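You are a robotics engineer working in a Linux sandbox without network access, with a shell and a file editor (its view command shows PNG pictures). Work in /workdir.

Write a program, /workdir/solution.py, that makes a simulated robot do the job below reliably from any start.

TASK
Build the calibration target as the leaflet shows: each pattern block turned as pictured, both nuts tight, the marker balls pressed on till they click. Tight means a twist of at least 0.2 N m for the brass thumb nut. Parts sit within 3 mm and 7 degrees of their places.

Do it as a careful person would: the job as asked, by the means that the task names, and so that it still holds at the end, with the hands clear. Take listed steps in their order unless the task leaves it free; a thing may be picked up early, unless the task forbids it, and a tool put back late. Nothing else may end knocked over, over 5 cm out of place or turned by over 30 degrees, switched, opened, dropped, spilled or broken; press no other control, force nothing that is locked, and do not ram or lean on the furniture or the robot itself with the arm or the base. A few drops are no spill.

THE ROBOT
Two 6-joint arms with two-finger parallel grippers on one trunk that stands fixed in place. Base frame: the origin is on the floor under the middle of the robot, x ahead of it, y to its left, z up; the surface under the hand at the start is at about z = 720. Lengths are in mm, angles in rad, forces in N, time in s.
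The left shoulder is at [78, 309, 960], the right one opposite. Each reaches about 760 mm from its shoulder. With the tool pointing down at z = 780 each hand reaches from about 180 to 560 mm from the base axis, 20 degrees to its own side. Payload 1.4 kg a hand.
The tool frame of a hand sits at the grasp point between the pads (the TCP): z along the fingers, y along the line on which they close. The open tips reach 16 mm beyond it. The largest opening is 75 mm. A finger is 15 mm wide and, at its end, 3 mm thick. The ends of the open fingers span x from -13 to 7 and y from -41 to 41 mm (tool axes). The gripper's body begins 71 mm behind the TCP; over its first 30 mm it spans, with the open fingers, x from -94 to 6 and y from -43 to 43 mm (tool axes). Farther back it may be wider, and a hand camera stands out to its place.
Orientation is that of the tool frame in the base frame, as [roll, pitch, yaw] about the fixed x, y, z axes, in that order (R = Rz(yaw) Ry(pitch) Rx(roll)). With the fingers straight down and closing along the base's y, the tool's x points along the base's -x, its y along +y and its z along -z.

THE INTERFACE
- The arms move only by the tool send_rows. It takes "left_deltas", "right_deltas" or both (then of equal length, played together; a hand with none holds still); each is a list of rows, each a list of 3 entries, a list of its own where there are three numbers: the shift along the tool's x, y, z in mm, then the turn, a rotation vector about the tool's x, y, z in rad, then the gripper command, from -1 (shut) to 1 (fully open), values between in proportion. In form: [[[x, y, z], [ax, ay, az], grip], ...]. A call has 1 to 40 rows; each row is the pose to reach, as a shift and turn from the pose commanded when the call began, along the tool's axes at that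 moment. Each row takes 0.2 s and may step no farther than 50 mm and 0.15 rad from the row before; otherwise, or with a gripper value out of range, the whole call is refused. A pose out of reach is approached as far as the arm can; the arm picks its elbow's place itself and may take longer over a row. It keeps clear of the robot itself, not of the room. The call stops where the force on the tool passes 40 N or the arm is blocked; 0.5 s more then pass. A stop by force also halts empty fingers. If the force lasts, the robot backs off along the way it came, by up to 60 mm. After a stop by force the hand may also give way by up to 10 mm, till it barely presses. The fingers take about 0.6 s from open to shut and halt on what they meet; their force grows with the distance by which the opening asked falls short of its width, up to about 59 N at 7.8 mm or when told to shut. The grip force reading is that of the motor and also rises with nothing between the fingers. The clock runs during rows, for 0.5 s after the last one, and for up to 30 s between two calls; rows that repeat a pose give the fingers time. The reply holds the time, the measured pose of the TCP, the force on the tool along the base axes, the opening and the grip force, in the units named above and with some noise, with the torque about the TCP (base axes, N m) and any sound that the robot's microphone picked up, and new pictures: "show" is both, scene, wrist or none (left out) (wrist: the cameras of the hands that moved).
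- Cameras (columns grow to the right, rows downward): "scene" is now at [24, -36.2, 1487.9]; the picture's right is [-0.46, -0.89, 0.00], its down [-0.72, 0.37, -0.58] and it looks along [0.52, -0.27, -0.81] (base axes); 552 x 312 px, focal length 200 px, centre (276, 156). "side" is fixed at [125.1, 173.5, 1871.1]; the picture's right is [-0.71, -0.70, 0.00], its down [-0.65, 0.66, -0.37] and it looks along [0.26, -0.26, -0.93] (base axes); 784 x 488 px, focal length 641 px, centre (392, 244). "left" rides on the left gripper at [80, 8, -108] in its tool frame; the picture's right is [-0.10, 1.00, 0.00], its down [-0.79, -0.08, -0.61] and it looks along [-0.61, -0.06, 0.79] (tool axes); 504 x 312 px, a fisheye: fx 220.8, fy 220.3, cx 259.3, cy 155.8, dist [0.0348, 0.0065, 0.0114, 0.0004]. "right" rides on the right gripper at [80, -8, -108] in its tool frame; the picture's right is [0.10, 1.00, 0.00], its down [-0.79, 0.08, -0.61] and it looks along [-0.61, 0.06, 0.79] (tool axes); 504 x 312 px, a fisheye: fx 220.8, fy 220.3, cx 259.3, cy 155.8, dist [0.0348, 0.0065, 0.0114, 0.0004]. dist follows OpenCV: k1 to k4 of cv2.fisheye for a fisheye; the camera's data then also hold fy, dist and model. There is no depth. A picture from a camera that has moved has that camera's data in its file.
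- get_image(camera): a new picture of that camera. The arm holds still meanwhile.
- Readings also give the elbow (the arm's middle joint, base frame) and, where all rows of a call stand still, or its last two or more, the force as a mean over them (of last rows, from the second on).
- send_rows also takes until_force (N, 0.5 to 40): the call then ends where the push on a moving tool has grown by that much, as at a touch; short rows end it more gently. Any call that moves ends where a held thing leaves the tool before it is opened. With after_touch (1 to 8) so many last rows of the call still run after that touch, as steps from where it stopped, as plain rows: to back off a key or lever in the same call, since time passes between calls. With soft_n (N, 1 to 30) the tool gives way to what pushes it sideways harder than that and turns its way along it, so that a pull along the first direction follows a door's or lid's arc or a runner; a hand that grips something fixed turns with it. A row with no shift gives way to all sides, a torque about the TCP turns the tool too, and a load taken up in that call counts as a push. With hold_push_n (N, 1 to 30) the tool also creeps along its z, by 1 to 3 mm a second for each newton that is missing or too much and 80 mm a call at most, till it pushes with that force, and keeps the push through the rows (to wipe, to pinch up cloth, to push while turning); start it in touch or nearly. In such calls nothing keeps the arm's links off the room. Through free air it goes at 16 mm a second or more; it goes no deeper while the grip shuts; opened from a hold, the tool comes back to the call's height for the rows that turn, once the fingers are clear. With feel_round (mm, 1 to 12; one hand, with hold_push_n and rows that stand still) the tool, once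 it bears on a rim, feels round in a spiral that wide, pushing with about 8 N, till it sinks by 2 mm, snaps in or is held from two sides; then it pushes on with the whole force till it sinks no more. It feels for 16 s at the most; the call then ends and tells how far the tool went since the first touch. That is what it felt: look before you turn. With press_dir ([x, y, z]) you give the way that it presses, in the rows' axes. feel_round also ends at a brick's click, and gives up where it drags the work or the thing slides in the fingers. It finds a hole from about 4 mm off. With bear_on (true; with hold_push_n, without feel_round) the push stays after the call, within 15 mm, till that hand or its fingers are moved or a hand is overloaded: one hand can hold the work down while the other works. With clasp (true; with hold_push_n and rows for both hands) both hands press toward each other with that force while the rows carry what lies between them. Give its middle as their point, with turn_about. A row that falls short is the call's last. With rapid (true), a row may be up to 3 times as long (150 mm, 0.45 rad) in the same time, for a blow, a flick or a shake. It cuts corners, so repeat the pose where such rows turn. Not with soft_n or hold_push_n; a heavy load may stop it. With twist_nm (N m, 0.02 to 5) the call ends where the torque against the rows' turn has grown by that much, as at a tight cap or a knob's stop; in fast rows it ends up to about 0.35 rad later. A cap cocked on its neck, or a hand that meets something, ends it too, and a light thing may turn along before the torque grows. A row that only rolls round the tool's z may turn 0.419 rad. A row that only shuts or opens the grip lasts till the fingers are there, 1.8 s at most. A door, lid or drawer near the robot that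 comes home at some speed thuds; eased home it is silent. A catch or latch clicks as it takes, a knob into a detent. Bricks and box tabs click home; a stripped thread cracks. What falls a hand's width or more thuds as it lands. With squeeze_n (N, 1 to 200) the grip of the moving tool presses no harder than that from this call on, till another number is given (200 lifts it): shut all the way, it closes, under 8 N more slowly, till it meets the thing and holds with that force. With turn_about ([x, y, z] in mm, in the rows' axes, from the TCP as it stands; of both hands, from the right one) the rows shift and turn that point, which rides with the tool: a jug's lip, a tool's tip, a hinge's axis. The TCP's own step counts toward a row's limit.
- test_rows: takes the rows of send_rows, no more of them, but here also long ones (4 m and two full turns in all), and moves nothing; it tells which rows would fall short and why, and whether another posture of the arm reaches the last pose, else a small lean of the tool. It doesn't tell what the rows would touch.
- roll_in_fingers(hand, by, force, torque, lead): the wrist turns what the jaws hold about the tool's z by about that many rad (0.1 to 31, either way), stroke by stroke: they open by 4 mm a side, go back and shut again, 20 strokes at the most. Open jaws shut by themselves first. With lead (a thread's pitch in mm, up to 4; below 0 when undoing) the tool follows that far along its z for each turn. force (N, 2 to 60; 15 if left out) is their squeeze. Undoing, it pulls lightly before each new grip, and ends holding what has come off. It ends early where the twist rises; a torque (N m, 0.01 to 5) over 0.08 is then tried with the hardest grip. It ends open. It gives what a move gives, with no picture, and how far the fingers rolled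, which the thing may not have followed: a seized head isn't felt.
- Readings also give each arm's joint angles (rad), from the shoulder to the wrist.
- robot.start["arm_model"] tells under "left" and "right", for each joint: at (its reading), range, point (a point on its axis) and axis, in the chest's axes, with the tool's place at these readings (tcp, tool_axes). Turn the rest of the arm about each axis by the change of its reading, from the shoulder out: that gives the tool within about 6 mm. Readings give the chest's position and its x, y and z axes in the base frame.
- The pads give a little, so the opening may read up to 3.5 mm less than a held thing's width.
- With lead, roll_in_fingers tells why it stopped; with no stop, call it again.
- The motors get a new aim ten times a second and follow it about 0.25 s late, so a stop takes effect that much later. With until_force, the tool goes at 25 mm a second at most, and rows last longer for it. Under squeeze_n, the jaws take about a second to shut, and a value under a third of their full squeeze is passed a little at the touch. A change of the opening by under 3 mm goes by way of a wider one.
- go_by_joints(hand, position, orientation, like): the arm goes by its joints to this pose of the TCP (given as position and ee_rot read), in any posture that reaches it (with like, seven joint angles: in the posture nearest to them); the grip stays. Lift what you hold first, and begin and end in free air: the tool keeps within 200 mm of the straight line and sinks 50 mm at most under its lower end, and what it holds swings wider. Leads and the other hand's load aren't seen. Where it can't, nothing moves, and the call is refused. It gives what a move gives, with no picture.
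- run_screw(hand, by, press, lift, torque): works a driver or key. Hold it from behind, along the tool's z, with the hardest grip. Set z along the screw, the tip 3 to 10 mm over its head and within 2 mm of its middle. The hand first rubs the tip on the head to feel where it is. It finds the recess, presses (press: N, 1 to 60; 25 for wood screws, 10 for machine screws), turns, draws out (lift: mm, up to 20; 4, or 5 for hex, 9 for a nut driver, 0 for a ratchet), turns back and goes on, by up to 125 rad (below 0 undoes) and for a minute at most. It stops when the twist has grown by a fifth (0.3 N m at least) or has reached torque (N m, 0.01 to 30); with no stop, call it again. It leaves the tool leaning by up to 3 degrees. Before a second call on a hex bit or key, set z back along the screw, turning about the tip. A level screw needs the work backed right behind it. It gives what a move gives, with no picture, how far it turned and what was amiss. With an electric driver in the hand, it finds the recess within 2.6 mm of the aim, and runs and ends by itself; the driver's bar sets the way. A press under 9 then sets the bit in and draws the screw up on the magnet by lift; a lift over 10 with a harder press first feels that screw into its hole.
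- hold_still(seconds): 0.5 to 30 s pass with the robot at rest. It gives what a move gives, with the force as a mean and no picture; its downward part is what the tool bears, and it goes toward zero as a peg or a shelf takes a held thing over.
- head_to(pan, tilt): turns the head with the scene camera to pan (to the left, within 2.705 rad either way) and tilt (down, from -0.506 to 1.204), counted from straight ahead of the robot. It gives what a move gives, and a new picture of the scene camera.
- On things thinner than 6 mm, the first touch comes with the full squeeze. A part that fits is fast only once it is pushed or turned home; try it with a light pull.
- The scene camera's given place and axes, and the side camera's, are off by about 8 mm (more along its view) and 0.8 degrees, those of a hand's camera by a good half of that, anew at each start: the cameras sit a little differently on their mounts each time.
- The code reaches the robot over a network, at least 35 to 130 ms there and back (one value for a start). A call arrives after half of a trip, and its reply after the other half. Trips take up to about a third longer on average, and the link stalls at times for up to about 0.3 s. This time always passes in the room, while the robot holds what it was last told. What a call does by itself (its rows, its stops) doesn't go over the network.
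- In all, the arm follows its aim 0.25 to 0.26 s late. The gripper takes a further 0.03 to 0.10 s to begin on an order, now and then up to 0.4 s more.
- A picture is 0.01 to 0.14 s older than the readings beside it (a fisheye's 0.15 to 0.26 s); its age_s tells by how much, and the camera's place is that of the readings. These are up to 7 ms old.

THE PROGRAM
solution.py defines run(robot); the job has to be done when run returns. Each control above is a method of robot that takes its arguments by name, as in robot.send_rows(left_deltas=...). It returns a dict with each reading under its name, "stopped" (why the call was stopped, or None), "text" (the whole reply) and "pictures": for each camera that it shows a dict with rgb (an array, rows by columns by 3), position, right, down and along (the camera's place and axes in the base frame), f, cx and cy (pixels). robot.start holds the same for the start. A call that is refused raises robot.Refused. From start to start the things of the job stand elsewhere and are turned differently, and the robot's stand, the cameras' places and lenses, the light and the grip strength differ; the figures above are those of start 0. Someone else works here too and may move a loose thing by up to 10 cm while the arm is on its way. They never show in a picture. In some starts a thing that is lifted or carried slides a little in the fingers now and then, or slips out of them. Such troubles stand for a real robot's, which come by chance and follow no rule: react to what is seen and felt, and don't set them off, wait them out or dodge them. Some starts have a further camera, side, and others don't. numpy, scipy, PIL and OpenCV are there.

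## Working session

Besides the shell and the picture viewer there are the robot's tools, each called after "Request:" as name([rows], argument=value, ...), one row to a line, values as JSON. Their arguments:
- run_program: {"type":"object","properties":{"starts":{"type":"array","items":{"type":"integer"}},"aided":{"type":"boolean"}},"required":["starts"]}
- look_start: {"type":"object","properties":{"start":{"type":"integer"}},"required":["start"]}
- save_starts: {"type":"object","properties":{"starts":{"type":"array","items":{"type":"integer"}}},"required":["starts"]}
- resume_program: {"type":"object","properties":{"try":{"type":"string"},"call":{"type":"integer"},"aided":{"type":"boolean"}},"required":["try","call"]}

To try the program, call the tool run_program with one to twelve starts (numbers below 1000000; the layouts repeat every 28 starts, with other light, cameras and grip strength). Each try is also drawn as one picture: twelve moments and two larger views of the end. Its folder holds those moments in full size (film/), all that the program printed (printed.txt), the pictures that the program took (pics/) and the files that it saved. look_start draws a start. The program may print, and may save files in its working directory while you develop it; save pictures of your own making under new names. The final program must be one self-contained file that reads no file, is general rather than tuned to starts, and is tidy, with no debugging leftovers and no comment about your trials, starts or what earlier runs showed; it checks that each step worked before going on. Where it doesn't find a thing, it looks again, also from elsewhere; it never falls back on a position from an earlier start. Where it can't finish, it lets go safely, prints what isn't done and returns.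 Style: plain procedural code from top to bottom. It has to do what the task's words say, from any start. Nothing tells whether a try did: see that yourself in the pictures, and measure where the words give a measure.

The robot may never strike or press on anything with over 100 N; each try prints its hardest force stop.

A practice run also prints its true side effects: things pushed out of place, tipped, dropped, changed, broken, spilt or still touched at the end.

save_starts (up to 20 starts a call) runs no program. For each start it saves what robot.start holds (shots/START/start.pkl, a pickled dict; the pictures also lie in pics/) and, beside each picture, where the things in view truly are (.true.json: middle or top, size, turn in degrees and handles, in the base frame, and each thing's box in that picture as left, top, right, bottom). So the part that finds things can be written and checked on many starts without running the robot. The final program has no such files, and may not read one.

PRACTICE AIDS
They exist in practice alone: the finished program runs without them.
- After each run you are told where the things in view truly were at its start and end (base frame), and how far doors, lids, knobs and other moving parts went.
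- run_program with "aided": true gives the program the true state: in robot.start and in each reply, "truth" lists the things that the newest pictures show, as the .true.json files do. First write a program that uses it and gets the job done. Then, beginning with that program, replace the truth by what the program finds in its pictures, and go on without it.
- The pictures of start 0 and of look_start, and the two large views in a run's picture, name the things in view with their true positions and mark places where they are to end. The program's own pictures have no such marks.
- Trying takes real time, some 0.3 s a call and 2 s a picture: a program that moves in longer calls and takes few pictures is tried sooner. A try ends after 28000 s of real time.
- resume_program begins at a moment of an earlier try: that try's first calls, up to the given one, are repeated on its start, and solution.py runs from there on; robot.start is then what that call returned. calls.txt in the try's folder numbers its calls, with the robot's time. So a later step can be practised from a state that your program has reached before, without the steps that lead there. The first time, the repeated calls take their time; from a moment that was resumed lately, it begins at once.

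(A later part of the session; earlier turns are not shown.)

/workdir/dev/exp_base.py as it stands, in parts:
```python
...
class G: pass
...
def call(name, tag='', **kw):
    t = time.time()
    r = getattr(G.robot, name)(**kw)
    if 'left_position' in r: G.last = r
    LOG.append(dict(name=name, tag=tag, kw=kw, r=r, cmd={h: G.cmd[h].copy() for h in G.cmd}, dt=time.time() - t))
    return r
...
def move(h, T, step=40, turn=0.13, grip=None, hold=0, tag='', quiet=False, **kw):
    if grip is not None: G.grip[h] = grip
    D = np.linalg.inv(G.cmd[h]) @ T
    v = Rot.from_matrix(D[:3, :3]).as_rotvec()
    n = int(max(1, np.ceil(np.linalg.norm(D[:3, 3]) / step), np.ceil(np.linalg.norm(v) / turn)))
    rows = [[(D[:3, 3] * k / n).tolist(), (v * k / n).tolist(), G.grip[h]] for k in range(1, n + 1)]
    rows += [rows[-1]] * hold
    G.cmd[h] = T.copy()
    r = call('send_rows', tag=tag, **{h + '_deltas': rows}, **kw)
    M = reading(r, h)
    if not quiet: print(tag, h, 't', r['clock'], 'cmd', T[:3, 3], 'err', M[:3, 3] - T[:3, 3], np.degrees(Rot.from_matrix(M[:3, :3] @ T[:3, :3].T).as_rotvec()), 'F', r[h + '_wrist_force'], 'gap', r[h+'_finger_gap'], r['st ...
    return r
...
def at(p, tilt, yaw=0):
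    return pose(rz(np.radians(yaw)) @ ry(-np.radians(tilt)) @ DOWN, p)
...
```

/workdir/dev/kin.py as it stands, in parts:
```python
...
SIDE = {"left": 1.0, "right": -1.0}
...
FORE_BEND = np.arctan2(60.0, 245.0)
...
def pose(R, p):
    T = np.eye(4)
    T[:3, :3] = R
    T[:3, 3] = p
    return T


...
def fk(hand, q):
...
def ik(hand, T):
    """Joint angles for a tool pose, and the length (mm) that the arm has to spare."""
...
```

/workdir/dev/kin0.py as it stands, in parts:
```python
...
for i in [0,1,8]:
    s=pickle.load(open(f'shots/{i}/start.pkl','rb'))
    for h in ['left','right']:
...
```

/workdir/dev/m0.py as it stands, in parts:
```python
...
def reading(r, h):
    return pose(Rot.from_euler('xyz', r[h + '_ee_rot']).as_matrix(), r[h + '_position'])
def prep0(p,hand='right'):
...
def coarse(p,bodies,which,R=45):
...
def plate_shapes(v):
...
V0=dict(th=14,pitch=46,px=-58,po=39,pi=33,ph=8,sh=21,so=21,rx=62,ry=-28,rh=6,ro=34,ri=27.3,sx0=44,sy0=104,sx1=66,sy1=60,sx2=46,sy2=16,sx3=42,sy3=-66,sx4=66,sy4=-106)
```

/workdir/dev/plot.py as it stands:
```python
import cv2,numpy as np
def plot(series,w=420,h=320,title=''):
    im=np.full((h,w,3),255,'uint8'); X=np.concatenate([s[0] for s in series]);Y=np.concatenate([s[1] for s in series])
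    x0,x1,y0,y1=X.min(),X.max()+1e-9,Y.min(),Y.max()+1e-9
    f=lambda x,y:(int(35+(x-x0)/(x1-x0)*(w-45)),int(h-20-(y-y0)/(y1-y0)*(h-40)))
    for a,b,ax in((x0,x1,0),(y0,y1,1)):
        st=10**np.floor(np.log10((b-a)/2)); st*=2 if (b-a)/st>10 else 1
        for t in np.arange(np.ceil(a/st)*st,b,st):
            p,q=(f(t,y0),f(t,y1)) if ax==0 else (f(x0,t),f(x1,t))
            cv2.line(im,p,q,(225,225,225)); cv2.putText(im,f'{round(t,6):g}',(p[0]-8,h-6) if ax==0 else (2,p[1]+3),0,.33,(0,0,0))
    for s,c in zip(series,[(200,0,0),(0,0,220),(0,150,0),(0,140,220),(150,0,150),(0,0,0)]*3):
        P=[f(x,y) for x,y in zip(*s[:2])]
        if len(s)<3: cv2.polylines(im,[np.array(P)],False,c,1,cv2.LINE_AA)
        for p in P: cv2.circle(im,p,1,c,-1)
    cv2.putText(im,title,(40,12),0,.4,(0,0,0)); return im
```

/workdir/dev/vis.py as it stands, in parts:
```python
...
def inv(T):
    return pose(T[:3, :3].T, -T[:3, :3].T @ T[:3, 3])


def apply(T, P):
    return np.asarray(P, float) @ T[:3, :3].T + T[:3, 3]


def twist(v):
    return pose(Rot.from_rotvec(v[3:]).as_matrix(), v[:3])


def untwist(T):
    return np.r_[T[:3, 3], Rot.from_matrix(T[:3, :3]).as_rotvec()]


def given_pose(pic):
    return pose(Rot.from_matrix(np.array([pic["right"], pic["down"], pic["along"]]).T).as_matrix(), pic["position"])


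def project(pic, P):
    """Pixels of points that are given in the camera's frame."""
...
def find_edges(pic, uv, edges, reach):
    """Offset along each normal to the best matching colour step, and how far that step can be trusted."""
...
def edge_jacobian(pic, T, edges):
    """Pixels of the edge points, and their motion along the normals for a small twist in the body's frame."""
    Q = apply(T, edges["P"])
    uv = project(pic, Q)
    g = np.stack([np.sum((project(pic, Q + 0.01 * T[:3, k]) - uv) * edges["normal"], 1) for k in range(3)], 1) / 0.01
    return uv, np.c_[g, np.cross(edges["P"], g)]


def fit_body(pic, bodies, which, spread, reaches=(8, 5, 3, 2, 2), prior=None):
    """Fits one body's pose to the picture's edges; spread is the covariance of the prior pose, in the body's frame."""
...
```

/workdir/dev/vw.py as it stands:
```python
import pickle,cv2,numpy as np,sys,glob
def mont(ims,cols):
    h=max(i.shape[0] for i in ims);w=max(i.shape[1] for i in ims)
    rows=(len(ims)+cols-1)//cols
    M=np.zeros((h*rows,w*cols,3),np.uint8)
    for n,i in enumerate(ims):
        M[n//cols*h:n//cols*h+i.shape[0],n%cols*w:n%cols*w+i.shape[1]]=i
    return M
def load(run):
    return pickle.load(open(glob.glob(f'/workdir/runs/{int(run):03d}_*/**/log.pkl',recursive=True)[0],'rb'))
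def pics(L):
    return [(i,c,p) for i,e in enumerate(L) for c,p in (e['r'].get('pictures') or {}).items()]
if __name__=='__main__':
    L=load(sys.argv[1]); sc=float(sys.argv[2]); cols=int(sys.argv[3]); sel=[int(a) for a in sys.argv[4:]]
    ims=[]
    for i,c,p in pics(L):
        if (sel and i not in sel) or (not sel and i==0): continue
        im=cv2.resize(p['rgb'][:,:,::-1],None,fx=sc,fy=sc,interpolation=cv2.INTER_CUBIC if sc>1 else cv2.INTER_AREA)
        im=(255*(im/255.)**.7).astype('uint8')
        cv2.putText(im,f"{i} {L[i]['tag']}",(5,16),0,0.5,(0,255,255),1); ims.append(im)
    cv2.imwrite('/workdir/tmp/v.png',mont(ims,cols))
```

Request:
run_program(starts=[0], aided=true)

```text
start 0: the program ran to its end; ended at 110 s after 103 calls; force stops 0; side effects: none; picture: runs/008_start0/film.png
truly, at the start (base frame, mm): green pattern block middle [347.0, -465.0, 732.0], turned 56.0 degrees; white pattern block middle [650.0, -399.0, 732.0], turned 141.0 degrees; orange pattern block middle [371.0, -94.0, 732.0], turned -137.0 degrees; purple pattern block middle [461.0, -332.0, 732.0], turned -144.0 degrees; yellow pattern block middle [353.0, -226.0, 732.0], turned 154.0 degrees; striped scale bar middle [311.0, 26.0, 727.0], turned 96.0 degrees; round bubble level middle [518.0, -382.0, 729.0], turned 163.0 degrees; blue marker post middle [594.0, 195.0, 773.0], turned -2.0 degrees; red marker post middle [597.0, 301.0, 761.0], turned -2.0 degrees; black marker post middle [590.0, 89.0, 786.0], turned -2.0 degrees; red marker post middle [596.0, 248.0, 761.0], turned -2.0 degrees; blue marker post middle [592.0, 142.0, 773.0], turned -2.0 degrees; brass thumb nut middle [348.0, -158.0, 728.0], turned -36.0 degrees; brass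 thumb nut middle [561.0, -293.0, 728.0], turned -4.0 degrees; marker ball middle [534.0, 303.0, 744.0], turned -2.0 degrees; marker ball middle [532.0, 250.0, 744.0], turned -2.0 degrees
truly, at the end (base frame, mm): green pattern block middle [347.0, -465.0, 732.0], turned 56.0 degrees; white pattern block middle [650.0, -399.0, 732.0], turned 141.0 degrees; orange pattern block middle [371.0, -94.0, 732.0], turned -137.0 degrees; purple pattern block middle [461.0, -332.0, 732.0], turned -144.0 degrees; yellow pattern block middle [353.0, -226.0, 732.0], turned 154.0 degrees; striped scale bar middle [311.0, 26.0, 727.0], turned 96.0 degrees; round bubble level middle [518.0, -382.0, 729.0], turned 163.0 degrees; blue marker post middle [594.0, 195.0, 773.0], turned -2.0 degrees; red marker post middle [597.0, 301.0, 761.0], turned -2.0 degrees; black marker post middle [590.0, 89.0, 786.0], turned -2.0 degrees; red marker post middle [596.0, 248.0, 761.0], turned -2.0 degrees; blue marker post middle [592.0, 142.0, 773.0], turned -2.0 degrees; brass thumb nut middle [348.0, -158.0, 728.0], turned -36.0 degrees; brass thumb nut middle [561.0, -293.0, 728.0], turned -4.0 degrees; marker ball middle [534.0, 303.0, 744.0], turned -2.0 degrees; marker ball middle [532.0, 250.0, 744.0], turned -2.0 degrees
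[ 400. -150.  900.] err [0.4 1.2 2.8] [ 0.44  0.11 -0.03] F [-5.5, -2.4, -1.7] gap 74.9 None
a right t 2.6 cmd [ 510. -108.  805.] err [-0.4 -0.7  3.1] [ 0.3   0.14 -0.23] F [-9.2, -5.2, -0.5] gap 74.9 None
dict_keys(['stopped', 'text', 'taken', 'truth', 'pictures']) taken
 right t 49.4 cmd [484. -18. 830.] err [1.2 0.7 3.6] [ 0.32 -0.28  0.07] F [6.9, 4.4, 0.4] gap 0.0 None
 right t 50.3 cmd [484. -18. 770.] err [ 3.6  1.3 10.6] [ 0.65 -0.71 -0.02] F [-5.5, -4.3, 1.1] gap 0.0 None
push right t 52.1 cmd [484. -18. 741.] err [ 3.2  2.3 10.6] [ 0.67 -0.58  0.05] F [2.0, 0.6, 4.0] gap 0.0 None
push right t 53.9 cmd [473.88 -24.02 741.16] err [12.82  7.72 10.34] [ 1.92 -2.7   0.01] F [-0.3, -0.4, 1.1] gap 0.0 None
push right t 55.7 cmd [463.77 -30.06 741.53] err [19.03 11.56 10.27] [ 2.86 -4.13 -0.11] F [4.1, 3.5, 2.2] gap 0.0 None
push right t 57.5 cmd [453.68 -36.1  742.13] err [24.52 14.9   9.57] [ 3.56 -5.23 -0.25] F [4.1, 2.2, 1.0] gap 0.0 None
push right t 59.3 cmd [443.61 -42.14 742.94] err [31.69 20.74  8.76] [ 4.89 -7.07 -0.27] F [6.4, 4.9, 0.9] gap 0.0 None
push right t 61.1 cmd [433.58 -48.17 743.98] err [35.52 25.67  8.12] [ 5.8  -7.85 -0.21] F [4.0, 3.2, -0.1] gap 0.0 None
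push right t 62.9 cmd [423.59 -54.2  745.23] err [44.21 30.5   6.87] [ 7.02 -9.74 -0.36] F [7.2, 6.0, -0.6] gap 0.0 None
push right t 64.7 cmd [413.64 -60.23 746.69] err [46.36 31.43  6.21] [  7.22 -10.22  -0.44] F [5.5, 4.4, -1.6] gap 0.0 None
push right t 66.4 cmd [403.74 -66.24 748.37] err [49.16 32.34  5.03] [  7.47 -10.87  -0.5 ] F [8.4, 4.8, -0.8] gap 0.0 None
push right t 68.2 cmd [393.89 -72.24 750.27] err [50.51 32.44  3.63] [  7.51 -11.1   -0.56] F [9.2, 5.3, -1.7] gap 0.0 None
push right t 70.0 cmd [384.11 -78.21 752.37] err [52.79 33.01  2.53] [  7.49 -11.66  -0.6 ] F [8.4, 4.8, -1.1] gap 0.0 None
push right t 71.8 cmd [374.38 -84.17 754.69] err [55.32 32.97  0.51] [  7.58 -12.3   -0.5 ] F [9.0, 5.5, -1.4] gap 0.0 None
push right t 75.0 cmd [484. -18. 745.] err [-35.  -22.2   7.7] [-5.3   7.73 -0.02] F [-13.3, -7.5, 4.1] gap 0.0 None
push right t 76.2 cmd [430. -30. 830.] err [ 2.1  1.1 -4.8] [-0.1   0.54 -0.01] F [6.4, 3.5, -0.6] gap 0.0 None
 right t 79.0 cmd [ 300. -400.  950.] err [-1.8  2.3 -4.9] [0.21 0.8  0.09] F [-2.7, 1.6, -2.9] gap 0.0 None
 left t 81.7 cmd [ 480.  330. 1150.] err [ 1.5 -0.1 -2.6] [ 0.11  0.64 -0.23] F [3.9, -0.1, 3.7] gap 74.9 None
 right t 96.9 cmd [ 480. -330. 1150.] err [ 0.5  0.2 -0.9] [0.15 0.66 0.2 ] F [3.9, -1.0, 2.6] gap 74.9 None
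```

```bash
cd /workdir; cat > dev/t.py <<'E'
exec(open('/workdir/dev/m0.py').read())
L=load(8); sh=plate_shapes(V0); P=pose(np.eye(3),[540.7,-100,720]); h='right'
E=None
np.set_printoptions(precision=1)
for i in range(2,len(L)):
    if L[i]['tag']!='a' or not L[i]['r'].get('pictures'): continue
    p=prep0(L[i]['r']['pictures'][h]); G=given_pose(p)
    T=coarse(p,[(inv(G)@P,sh)],0)[0] if E is None else inv(G@E)@P
    f=fit_body(p,[(T,sh)],0,np.diag([20,20,20,.1,.1,.1])**2); C=P@inv(f['T']); E=inv(G)@C
    r=L[i]['r']
    if i==2: M=inv(reading(r,h))@C; Mg=inv(reading(r,h))@G; c0=L[2]['cmd'][h][:3,3]
    print(i,L[i]['name'][:4],L[i]['cmd'][h][:3,3]-c0,'read',(G@inv(Mg))[:3,3]-c0,'true',(C@inv(M))[:3,3]-c0,r.get('clock',''))
ims=[]
for i,c,p in pics(L):
    if i and c!='right' and c!='left': ims.append(cv2.resize(p['rgb'][:,:,::-1],(784,488 if c=='side' else 443),interpolation=cv2.INTER_CUBIC))
ims.insert(0,L[0]['r']['pictures']['side']['rgb'][:,:,::-1])
cv2.imwrite('tmp/v.png',mont(ims,2))
E
python3 dev/t.py
```

```text
2 send [0. 0. 0.] read [-0.4 -0.7  3.1] true [-0.4 -0.7  3.1] 2.6
3 get_ [0. 0. 0.] read [-0.1 -0.6  3.3] true [ 0.8 -0.3  0.2] 
4 get_ [0. 0. 0.] read [ 0.  -0.6  3.3] true [ 0.7 -0.4  0.1] 
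5 get_ [0. 0. 0.] read [-0.  -0.5  3.4] true [1.5 0.1 0.8] 
6 get_ [0. 0. 0.] read [ 0.  -0.5  3.4] true [1.7 0.3 1. ] 
7 get_ [0. 0. 0.] read [ 0.  -0.5  3.4] true [1.7 0.3 1.1] 
8 get_ [0. 0. 0.] read [ 0.  -0.5  3.4] true [1.7 0.3 1.1] 
9 get_ [0. 0. 0.] read [ 0.  -0.5  3.4] true [1.7 0.3 1.1] 
10 get_ [0. 0. 0.] read [ 0.  -0.5  3.4] true [1.8 0.3 1. ] 
11 get_ [0. 0. 0.] read [ 0.  -0.5  3.4] true [1.7 0.4 1.1] 
12 get_ [0. 0. 0.] read [ 0.  -0.5  3.4] true [1.7 0.4 1.1] 
14 get_ [0. 0. 0.] read [ 0.  -0.4  3.4] true [1.8 0.4 1.1] 
16 get_ [0. 0. 0.] read [ 0.  -0.4  3.4] true [1.9 0.5 1. ] 
18 get_ [0. 0. 0.] read [ 0.1 -0.3  3.4] true [1.9 0.6 1.1] 
20 get_ [0. 0. 0.] read [ 0.2 -0.1  3.4] true [1.9 0.7 1. ] 
21 send [0. 0. 0.] read [ 0.2 -0.1  3.4] true [1.9 0.7 1. ] 10.8
22 send [0. 0. 0.] read [ 0.2 -0.1  3.4] true [2.  0.8 1. ] 11.6
23 send [0. 0. 0.] read [0.3 0.1 3.2] true [2.  0.8 1. ] 12.4
24 send [0. 0. 0.] read [0.3 0.1 3.2] true [2.  0.9 1. ] 13.2
25 send [0. 0. 0.] read [0.4 0.1 3.2] true [2.  0.9 1. ] 13.9
26 send [ 0.  0. -5.] read [1.4 0.9 0.6] true [ 3.2  1.5 -1.7] 14.7
28 get_ [ 0.  0. -5.] read [1.4 0.9 0.6] true [ 3.4  1.6 -1.8] 
29 send [ 0.  0. -7.] read [ 3.1  1.3 -0. ] true [ 5.   2.3 -2.1] 17.2
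31 get_ [ 0.  0. -7.] read [ 3.   1.3 -0.1] true [ 4.8  2.3 -2.3] 
32 send [ 0.  0. -9.] read [ 2.9  1.5 -1.1] true [ 4.9  2.4 -3.2] 19.6
34 get_ [ 0.  0. -9.] read [ 2.8  1.5 -1.2] true [ 4.8  2.4 -3.3] 
35 send [ 1.  0. -9.] read [ 2.6  1.  -3.2] true [ 4.4  2.2 -4.7] 22.0
37 get_ [ 1.  0. -9.] read [ 2.7  0.8 -3.8] true [ 4.2  2.2 -6.2] 
38 send [ 2.  0. -9.] read [ 2.3  0.7 -5.2] true [ 3.9  2.1 -7. ] 24.5
40 get_ [ 2.  0. -9.] read [ 2.4  0.7 -5.2] true [ 3.9  2.  -7.4] 
41 send [ 3.  0. -9.] read [ 3.5  1.1 -5.9] true [ 5.   2.5 -8.2] 26.9
43 get_ [ 3.  0. -9.] read [ 3.5  1.1 -5.8] true [ 5.1  2.6 -8.2] 
44 send [ 2.  0. -9.] read [ 3.7  1.  -5.6] true [ 5.1  2.6 -8.2] 29.4
46 get_ [ 2.  0. -9.] read [ 3.5  1.2 -5.8] true [ 5.1  2.6 -8.3] 
47 send [ 1.  0. -9.] read [ 3.5  1.2 -5.8] true [ 5.1  2.6 -8.3] 31.8
49 get_ [ 1.  0. -9.] read [ 3.4  1.2 -6. ] true [ 5.   2.6 -8.4] 
50 send [ 0.  0. -9.] read [ 2.   1.  -7.6] true [  3.6   2.  -10.1] 34.2
52 get_ [ 0.  0. -9.] read [ 1.9  1.  -7.6] true [  3.5   2.  -10.2] 
53 send [-1.  0. -9.] read [ -1.6  -0.4 -11.4] true [  0.3   0.6 -14.1] 36.7
55 get_ [-1.  0. -9.] read [ -1.6  -0.4 -11.6] true [ -0.    0.5 -14.3] 
56 send [-1.  1. -9.] read [ -1.8   0.2 -11.6] true [ -0.1   0.9 -14.3] 39.1
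58 get_ [-1.  1. -9.] read [ -1.8   0.2 -11.6] true [ -0.2   0.9 -14.3] 
59 send [-1.  2. -9.] read [ -1.8   0.2 -11.6] true [ -0.2   1.  -14.3] 41.5
61 get_ [-1.  2. -9.] read [ -1.7   0.4 -11.7] true [ -0.2   1.  -14.3] 
62 send [-1.  3. -9.] read [ -2.4   1.4 -11.6] true [ -0.5   1.9 -14.2] 44.0
64 get_ [-1.  3. -9.] read [ -2.4   1.5 -11.5] true [ -0.5   2.2 -14.2] 
65 send [-1.  4. -9.] read [ -1.   2. -10.] true [  0.7   2.8 -12.6] 46.4
67 get_ [-1.  4. -9.] read [-0.9  2.2 -9.9] true [  0.8   3.  -12.5] 
```

View /workdir/tmp/v.png

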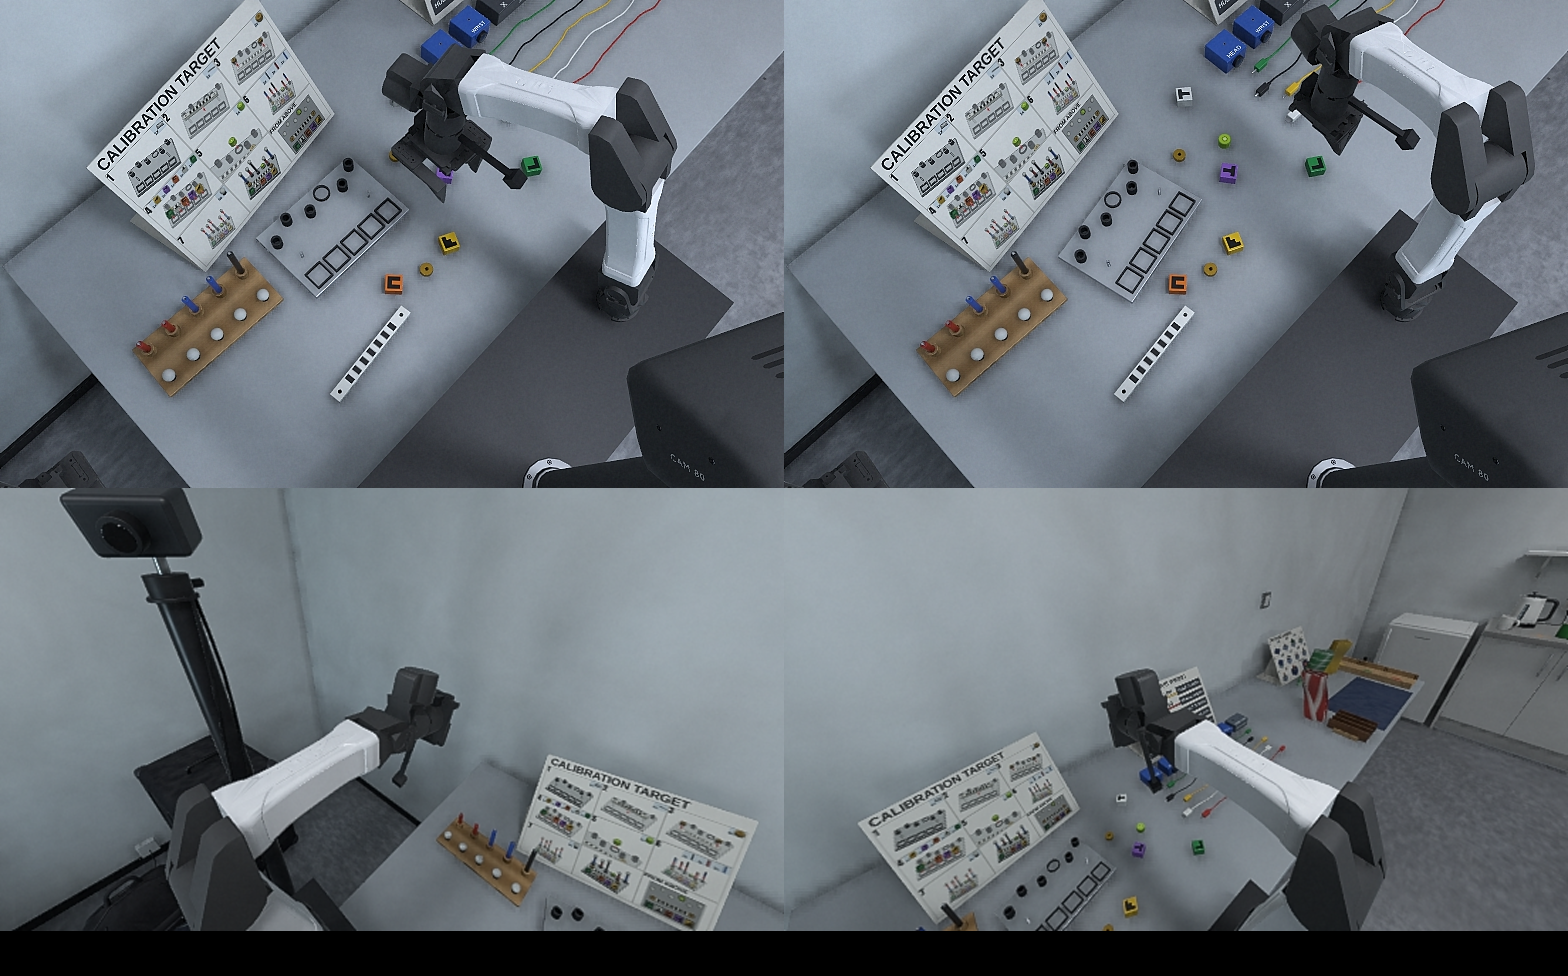

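```bash
cd /workdir
cat > dev/t.py <<'E'
exec(open('/workdir/dev/m0.py').read())
L=load(8); ims=[]
P=[(i,c,p) for i,c,p in pics(L) if L[i]['tag']=='grip']
print([(i,c,L[i]['r'][c+'_finger_gap']) for i,c,p in P])
for i,c,p in [P[7],P[10],P[13],P[2]]:
    im=cv2.resize(p['rgb'][100:312,80:420,::-1],None,fx=2.7,fy=2.7,interpolation=cv2.INTER_CUBIC)
    im=(255*np.clip(im/150.,0,1)**.6).astype('uint8')
    for u in range(100,420,20): cv2.putText(im,str(u),(int((u-80)*2.7)-10,10),0,.35,(0,0,255)); im[12:18,int((u-80+.5)*2.7)]=(0,0,255)
    for v in range(120,312,20): cv2.putText(im,str(v),(0,int((v-100)*2.7)+4),0,.35,(0,0,255))
    ims.append(im)
cv2.imwrite('tmp/v.png',mont(ims,2))
E
python3 dev/t.py
```

```text
[(87, 'left', 74.9), (88, 'left', 60.0), (89, 'left', 44.8), (90, 'left', 30.0), (91, 'left', 19.0), (92, 'left', 8.0), (93, 'left', 0.0), (96, 'right', 74.9), (97, 'right', 60.0), (98, 'right', 44.8), (99, 'right', 30.0), (100, 'right', 19.0), (101, 'right', 8.0), (102, 'right', 0.0)]
```

View /workdir/tmp/v.png

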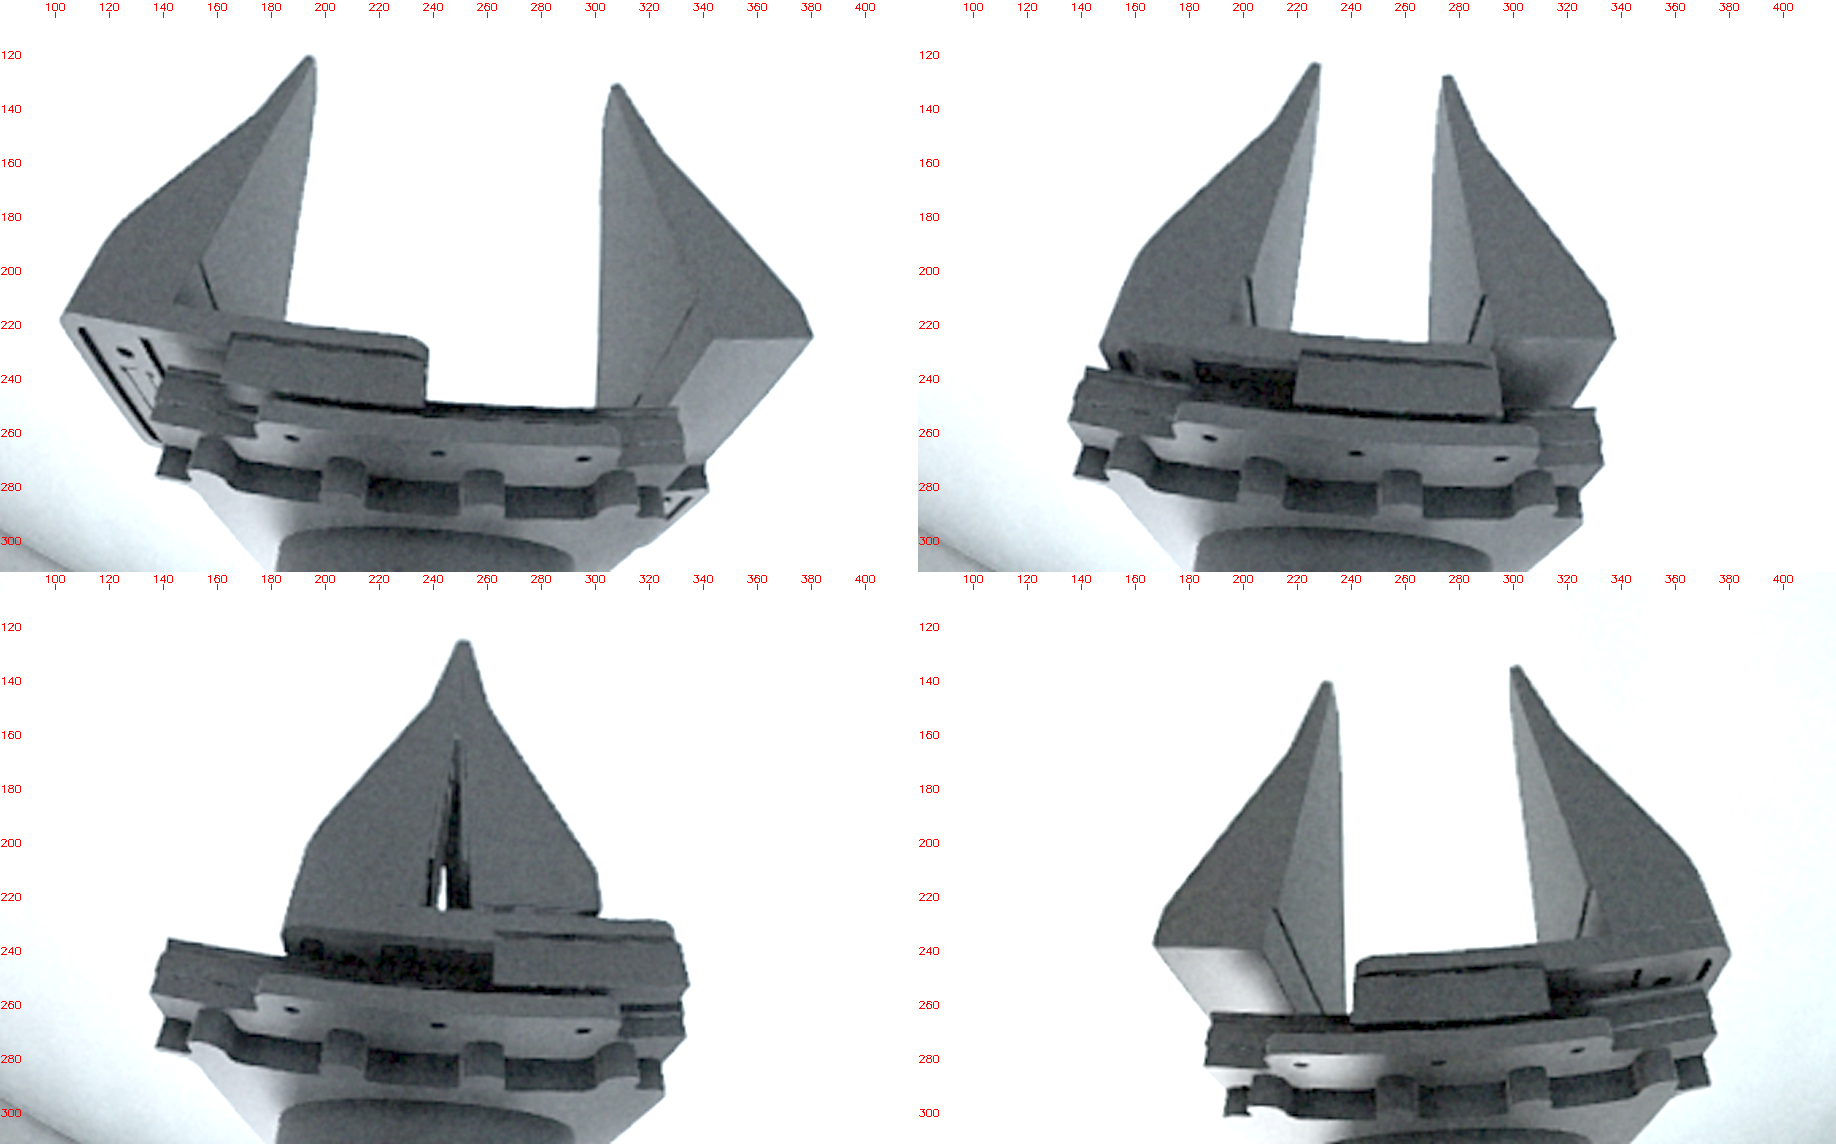

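```bash
cd /workdir; cat > dev/baf.py <<'E'
exec(open('/workdir/dev/m0.py').read())
import pickle
L=load(8)
views=[]; mounts={}; Ms={'left':[],'right':[]}
for i in list(range(28))+[28,37,51,65,1009,56009]:
    s=pickle.load(open(f'shots/{i}/start.pkl','rb'))
    for h in SIDE:
        views.append(((i,h),s['pictures'][h],75.)); Ms[h].append(untwist(inv(reading(s,h))@given_pose(s['pictures'][h])))
NOM={h:twist(np.mean(Ms[h],0)) for h in SIDE}
for h in SIDE: print(h,np.mean(Ms[h],0).round(4).tolist(),np.std(Ms[h],0).round(4).tolist())
for i,c,p in pics(L):
    if L[i]['tag']=='grip': views.append(((0,c),p,L[i]['r'][c+'_finger_gap']))
views=[(k,prep0(p,k[1]),g) for k,p,g in views]
mk=sorted(set(k for k,_,_ in views)); X={k:np.zeros(6) for k in mk}
# outline: far-inner base, far-inner tip, near-inner tip, near-outer tip, kink, kink, base, far outer base
v=np.array([[-60,0,-45],[-11,0,14],[4,0,14],[4,2,14],[3,6,-10],[2,20,-52],[2,22,-68],[-70,22,-68]],float)
v0=v.copy()
segs=[(0,1,30),(1,2,5),(2,3,2),(3,4,12),(4,5,30),(5,6,8),(6,7,20)]
W=np.zeros((0,8))
for a,b,n in segs:
    w=np.zeros((n,8)); f=(np.arange(n)+.5)/n; w[:,a]=1-f; w[:,b]=f; W=np.r_[W,w]
Tn=np.concatenate([np.tile(np.eye(8)[b]-np.eye(8)[a],(n,1)) for a,b,n in segs])
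for it,reach in enumerate([20,20,14,14,10,8,6,4,3,2,2,2]):
    N=24+6*len(mk); H=np.zeros((N,N)); g=np.zeros(N); res=[]
    for k,p,gap in views:
        T=inv(NOM[k[1]]@twist(X[k])); m=mk.index(k)
        for s in (-1,1):
            S=np.array([1,s,1]); P=(W@v+[0,gap/2,0])*S
            uv=project(p,apply(T,P)); al=project(p,apply(T,P+.001*(Tn@v)*S))-uv
            n=al[:,::-1]*[1,-1]*s/np.linalg.norm(al,axis=1,keepdims=True)
            e=dict(P=P,normal=n,behind=np.full(len(P),2),ahead=np.zeros(len(P),int))
            uv,Jb=edge_jacobian(p,T,e); _,Jc=edge_jacobian(p,np.eye(4),dict(e,P=apply(T,P)))
            off,tr=find_edges(p,uv,e,reach)
            if gap<25: tr[:35]=0
            if gap<55: tr[-22:]=0
            if s==SIDE[k[1]]: tr[:4]=0
            J=np.zeros((len(P),N)); J[:,24+6*m:30+6*m]=-Jc
            J[:,:24]=(W[:,:,None]*(Jb[:,:3]*S)[:,None,:]).reshape(-1,24)
            w=tr/(1+(off/(reach/3))**2)**2/(.15*reach)**2
            H+=J.T@(J*w[:,None]); g+=J.T@(w*off); res.append(off[tr>.5])
    pr=np.r_[np.full(24,1/10**2),np.tile([1/2.5**2]*3+[1/.005**2]*3,len(mk))]
    pr[[1,4,7]]=1/.3**2
    d=np.linalg.solve(H+np.diag(pr),g-pr*np.r_[(v-v0).ravel(),np.concatenate([X[k] for k in mk])])
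    v+=d[:24].reshape(8,3)
    for m,k in enumerate(mk): X[k]+=d[24+6*m:30+6*m]
print(np.median(np.abs(np.concatenate(res))))
print(np.c_[v,np.sqrt(np.diag(np.linalg.inv(H+np.diag(pr))))[:24].reshape(8,3)])
A=np.array([X[k] for k in mk])*[1,1,1,57.3,57.3,57.3]; print(A.mean(0),A.std(0),np.abs(A).max(0),X[(0,'left')],X[(0,'right')])
pickle.dump({h:NOM[h]@twist(X[(0,h)]) for h in SIDE},open('tmp/mount0.pkl','wb'))
E
python3 dev/baf.py
```

```text
left [80.2026, 7.7257, -107.2976, -0.4965, -0.547, 1.6014] [0.7152, 0.7078, 0.2328, 0.0013, 0.0012, 0.001]
right [79.4679, -8.0124, -106.9676, -0.5337, -0.4834, 1.4151] [1.016, 0.6775, 0.9352, 0.0012, 0.001, 0.001]
0.12135974438444799
[[-37.93   1.12 -21.53   4.89   0.2    5.82]
 [ -7.23  -0.12  14.66   0.33   0.04   0.34]
 [  4.74   0.3   17.5    0.34   0.07   0.39]
 [  5.98   2.65  16.7    0.32   0.04   0.33]
 [  6.08   7.52 -10.62   0.31   0.03   0.32]
 [  6.33  25.89 -55.47   0.31   0.06   0.31]
 [-46.4   57.88 -44.06   0.59   0.36   0.4 ]
 [-53.25  20.74 -71.     1.4    8.03   5.82]]
[ 0.11  0.07 -0.   -0.   -0.06 -0.01] [2.66 3.03 5.44 0.25 0.32 0.25] [ 9.13  6.43 12.48  0.62  0.78  0.76] [-5.12 -3.2  -6.26  0.01 -0.    0.  ] [ 6.66  3.44 -4.34 -0.   -0.01 -0.01]
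```

```bash
cd /workdir; cat > dev/t.py <<'E'
exec(open('/workdir/dev/m0.py').read())
import pickle
from scipy.optimize import least_squares
L=load(5); V,OFF,views=pickle.load(open('tmp/ba.pkl','rb')); M=pickle.load(open('tmp/mount0.pkl','rb'))
for h in SIDE:
    D=[(reading(L[i]['r'],h),C@inv(M[h]),inv(reading(L[i]['r'],h))@given_pose(L[i]['r']['pictures'][h])) for i,C,c in views if c==h]
    print('given mount',np.mean([untwist(d[2]) for d in D],0),np.std([untwist(d[2]) for d in D],0)*[1,1,1,1000,1000,1000])
    def model(x,T):
        q=ik(h,T)[0]; a=q[1]+q[2]-FORE_BEND; p=q[1]+q[2]+q[3]
        t3=np.sin(p); t2=np.sin(a)+.3*t3; t1=(t2+1.6*np.sin(q[1]))/2
        return fk(h,q+x[:6]+[0,x[6]*t1,x[7]*t2,x[8]*t3,0,0])
    def res(x,n):
        x=np.r_[x,np.zeros(9-n)]
        return np.concatenate([untwist(inv(model(x,a))@b)*[1,1,1,200,200,200] for a,b,_ in D]+[x/.05])
    for n in (6,9):
        r=least_squares(res,np.zeros(n),args=(n,)); e=r.fun[:-9].reshape(-1,6)*[1,1,1,5,5,5]
        print(h,r.x*1000,e.std(0))
    print(np.c_[e,[untwist(inv(a)@b)*[1,1,1,1000,1000,1000] for a,b,_ in D]][:14].round(1))
E
python3 dev/t.py
```

```text
given mount [  80.3     6.76 -107.36   -0.5    -0.55    1.6 ] [0.17 0.19 0.2  0.8  0.62 0.69]
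left [  45.48  -44.53   69.78  -60.02  -62.71 -115.59] [ 2.48 26.5   2.05  8.76  9.91 11.83]
left [  45.56  -68.85   82.52  -61.46  -62.87 -115.61   23.9   -12.36    4.71] [ 2.51 26.51  1.87  8.42  8.74 11.77]
[[ -5.2  -2.7  -3.6   6.3   1.7  -7.1   0.5   5.3  -1.3  39.3 -64.1  63.9]
 [  2.7  49.4   0.6  25.1 -17.3  15.2  -0.2  61.5   4.   90.  -50.2  86.2]
 [  2.3 -12.7  -2.1  -0.9   3.7  -8.5   1.9   3.7  -4.6  54.  -21.6  62.7]
 [ -1.2 -13.3  -0.7   4.5   1.8  -6.9   0.5   3.8  -4.9  50.  -31.8  66.8]
 [ -1.9 -12.3   2.   13.3   1.1 -13.9  -0.4   4.9  -7.1  46.5 -31.8  67.1]
 [ -1.4 -14.4   2.1  19.9   1.4 -15.8  -1.6   4.6  -8.3  47.1 -30.6  71. ]
 [ -0.  -16.   -1.   11.8   6.1  -7.7   0.4   2.6  -6.5  48.8 -20.5  69.5]
 [  2.1  48.    1.   20.9 -17.2  17.3  -0.7  60.1   4.5  86.1 -49.1  87.8]]
given mount [  79.06   -7.64 -106.94   -0.53   -0.48    1.42] [0.34 0.42 0.2  0.85 0.69 0.74]
right [ 10.7   -6.98   8.58  -3.82 -27.86 -19.34] [1.62 0.7  0.68 2.89 3.23 3.78]
right [ 10.78 -23.91  11.75  -9.8  -27.99 -19.5   12.72   0.53  16.1 ] [0.78 0.77 0.6  3.06 2.75 3.6 ]
[[ -0.5   0.   -1.2  -1.6   3.6   1.2   0.1  -0.4  -2.3  24.  -12.5  10. ]
 [ -0.6   0.3  -0.8   0.6   0.7   1.7  -0.3   0.3  -1.7  22.9 -18.7  10.5]
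 [ -0.2  -1.1  -0.6   0.7   0.2   1.3   0.1  -0.1  -1.4  23.2 -15.8  10.2]
 [  0.2   1.   -1.6  -2.8  -4.   -1.9   0.8   2.3  -2.6  19.7 -18.1   7.2]
 [  1.2   0.6   0.4  -1.1   0.5  -1.6   2.2   1.8  -1.3  20.8 -11.2   8. ]
 [  0.2   0.6  -0.4   0.1  -1.8  -2.    0.6   2.   -1.7  26.3  -4.5   6.9]
 [  0.4  -1.    0.4   2.3  -1.8  -1.4   1.3   0.9  -1.2  26.7  -1.8   7.9]
 [  1.2   1.2  -0.1  -2.6  -2.9  -5.2   2.3   2.5  -2.   19.1 -13.    4.5]
 [  0.6   1.3  -0.7  -3.4  -3.   -3.1   2.1   2.9  -2.7  18.4 -10.    6.6]
 [  1.2   1.   -0.3  -4.6  -5.2  -2.8   3.    2.7  -2.9  16.6  -9.7   7.2]
 [  0.1  -1.    0.    0.8  -4.1  -1.4   1.8   1.3  -2.1  22.3  -1.7   9.4]
 [  1.1  -0.8  -0.4   4.4  -4.2   0.    3.2   2.   -2.4  25.    0.7  11.6]
 [  0.5  -0.2  -0.2  -0.7  -0.6  -0.5   0.3   1.2  -1.6  21.8  14.2   7.9]
 [  1.9   0.3  -0.1   1.2  -4.4  14.1   1.2   0.8  -2.4  17.6  18.9  22.8]]
```

```bash
cd /workdir; cat >> dev/exp_base.py <<'E'
def path(h, Ts, tag='', **kw):
    rows = []
    for T in Ts:
        D = np.linalg.inv(G.cmd[h]) @ T
        rows.append([D[:3, 3].tolist(), Rot.from_matrix(D[:3, :3]).as_rotvec().tolist(), G.grip[h]])
    G.cmd[h] = Ts[-1].copy()
    return call('send_rows', tag=tag, **{h + '_deltas': rows}, **kw)
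E
cat > dev/e1.py <<'E'
def main():
    h='right'
    rng=np.random.default_rng(1)
    move(h,at([400,-150,900],0,0))
    T0=at([510,-108,790],12,20); q0=ik(h,T0)[0]
    move(h,T0,show='wrist',tag='init',hold=6)
    for j,a in [(3,.003),(4,.004),(1,.003)]:
        for k in list(range(1,11))+list(range(9,-1,-1)):
            q=q0.copy(); q[j]+=a*k
            move(h,fk(h,q),show='wrist',quiet=True,tag=f'j{j}',hold=5)
    amp=np.array([.012,.025,.02,.02,.02,.02])
    for per in (1,2):
        for k in range(8):
            T=T0.copy(); T[:3,3]+=rng.uniform(-3,3,3); q=ik(h,T)[0]
            n=12 if per==1 else 8
            path(h,[fk(h,q+amp*np.array([1,1,-1,1,1,1])*(-1)**m*(1-m/n)*(1.5 if per==1 else 1)) for m in range(n) for _ in range(per)]+[T]*5,show='wrist',tag=f'dither{per}')
    for st in (1,3):
      for k in range(8):
        T=T0.copy(); T[:2,3]+=rng.uniform(-3,3,2); U=T.copy(); U[2,3]+=25
        move(h,U,quiet=True); move(h,T,step=st,hold=5,show='wrist',tag=f'down{st}',quiet=True)
    move(h,U,quiet=True)
    for k in range(16):
        U[2,3]-=2; move(h,U,step=1,hold=4,show='wrist',tag=f'stepdown',quiet=True)
E
cat dev/kin.py dev/exp_base.py dev/e1.py > solution.py
```

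```text
(no output)
```

Request:
run_program(starts=[0,28], aided=true)

```text
start 0: the program ran to its end; ended at 306 s after 127 calls; force stops 0; side effects: none; picture: runs/009_start0/film.png
truly, at the start (base frame, mm): green pattern block middle [347.0, -465.0, 732.0], turned 56.0 degrees; white pattern block middle [650.0, -399.0, 732.0], turned 141.0 degrees; orange pattern block middle [371.0, -94.0, 732.0], turned -137.0 degrees; purple pattern block middle [461.0, -332.0, 732.0], turned -144.0 degrees; yellow pattern block middle [353.0, -226.0, 732.0], turned 154.0 degrees; striped scale bar middle [311.0, 26.0, 727.0], turned 96.0 degrees; round bubble level middle [518.0, -382.0, 729.0], turned 163.0 degrees; blue marker post middle [594.0, 195.0, 773.0], turned -2.0 degrees; red marker post middle [597.0, 301.0, 761.0], turned -2.0 degrees; black marker post middle [590.0, 89.0, 786.0], turned -2.0 degrees; red marker post middle [596.0, 248.0, 761.0], turned -2.0 degrees; blue marker post middle [592.0, 142.0, 773.0], turned -2.0 degrees; brass thumb nut middle [348.0, -158.0, 728.0], turned -36.0 degrees; brass thumb nut middle [561.0, -293.0, 728.0], turned -4.0 degrees; marker ball middle [534.0, 303.0, 744.0], turned -2.0 degrees; marker ball middle [532.0, 250.0, 744.0], turned -2.0 degrees
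truly, at the end (base frame, mm): green pattern block middle [347.0, -465.0, 732.0], turned 56.0 degrees; white pattern block middle [650.0, -399.0, 732.0], turned 141.0 degrees; orange pattern block middle [371.0, -94.0, 732.0], turned -137.0 degrees; purple pattern block middle [461.0, -332.0, 732.0], turned -144.0 degrees; yellow pattern block middle [353.0, -226.0, 732.0], turned 154.0 degrees; striped scale bar middle [311.0, 26.0, 727.0], turned 96.0 degrees; round bubble level middle [518.0, -382.0, 729.0], turned 163.0 degrees; blue marker post middle [594.0, 195.0, 773.0], turned -2.0 degrees; red marker post middle [597.0, 301.0, 761.0], turned -2.0 degrees; black marker post middle [590.0, 89.0, 786.0], turned -2.0 degrees; red marker post middle [596.0, 248.0, 761.0], turned -2.0 degrees; blue marker post middle [592.0, 142.0, 773.0], turned -2.0 degrees; brass thumb nut middle [348.0, -158.0, 728.0], turned -36.0 degrees; brass thumb nut middle [561.0, -293.0, 728.0], turned -4.0 degrees; marker ball middle [534.0, 303.0, 744.0], turned -2.0 degrees; marker ball middle [532.0, 250.0, 744.0], turned -2.0 degrees
 right t 1.2 cmd [ 400. -150.  900.] err [0.4 0.5 2.8] [ 0.44  0.11 -0.03] F [-5.5, -2.3, -1.7] gap 74.9 None
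init right t 4.0 cmd [ 510. -108.  790.] err [-1.  -1.6  3.9] [ 0.16  0.15 -0.56] F [-4.6, -1.8, 0.3] gap 74.9 None

start 28: the program ran to its end; ended at 303 s after 127 calls; force stops 0; side effects: none; picture: runs/009_start28/film.png
truly, at the start (base frame, mm): green pattern block middle [347.0, -465.0, 732.0], turned 56.0 degrees; white pattern block middle [650.0, -399.0, 732.0], turned 141.0 degrees; orange pattern block middle [371.0, -94.0, 732.0], turned -137.0 degrees; purple pattern block middle [461.0, -332.0, 732.0], turned -144.0 degrees; yellow pattern block middle [353.0, -226.0, 732.0], turned 154.0 degrees; striped scale bar middle [311.0, 26.0, 727.0], turned 96.0 degrees; round bubble level middle [518.0, -382.0, 729.0], turned 163.0 degrees; blue marker post middle [594.0, 195.0, 773.0], turned -2.0 degrees; red marker post middle [597.0, 301.0, 761.0], turned -2.0 degrees; black marker post middle [590.0, 89.0, 786.0], turned -2.0 degrees; red marker post middle [596.0, 248.0, 761.0], turned -2.0 degrees; blue marker post middle [592.0, 142.0, 773.0], turned -2.0 degrees; brass thumb nut middle [348.0, -158.0, 728.0], turned -36.0 degrees; brass thumb nut middle [561.0, -293.0, 728.0], turned -4.0 degrees; marker ball middle [534.0, 303.0, 744.0], turned -2.0 degrees; marker ball middle [532.0, 250.0, 744.0], turned -2.0 degrees
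truly, at the end (base frame, mm): green pattern block middle [347.0, -465.0, 732.0], turned 56.0 degrees; white pattern block middle [650.0, -399.0, 732.0], turned 141.0 degrees; orange pattern block middle [371.0, -94.0, 732.0], turned -137.0 degrees; purple pattern block middle [461.0, -332.0, 732.0], turned -144.0 degrees; yellow pattern block middle [353.0, -226.0, 732.0], turned 154.0 degrees; striped scale bar middle [311.0, 26.0, 727.0], turned 96.0 degrees; round bubble level middle [518.0, -382.0, 729.0], turned 163.0 degrees; blue marker post middle [594.0, 195.0, 773.0], turned -2.0 degrees; red marker post middle [597.0, 301.0, 761.0], turned -2.0 degrees; black marker post middle [590.0, 89.0, 786.0], turned -2.0 degrees; red marker post middle [596.0, 248.0, 761.0], turned -2.0 degrees; blue marker post middle [592.0, 142.0, 773.0], turned -2.0 degrees; brass thumb nut middle [348.0, -158.0, 728.0], turned -36.0 degrees; brass thumb nut middle [561.0, -293.0, 728.0], turned -4.0 degrees; marker ball middle [534.0, 303.0, 744.0], turned -2.0 degrees; marker ball middle [532.0, 250.0, 744.0], turned -2.0 degrees
 right t 1.4 cmd [ 400. -150.  900.] err [-1.8 -2.4  2.1] [ 0.21  0.29 -0.09] F [-4.5, -2.0, -0.3] gap 75.0 None
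init right t 4.1 cmd [ 510. -108.  790.] err [-1.  -2.7  2.6] [ 0.12  0.25 -0.44] F [-3.6, -2.5, -0.1] gap 75.0 None
```

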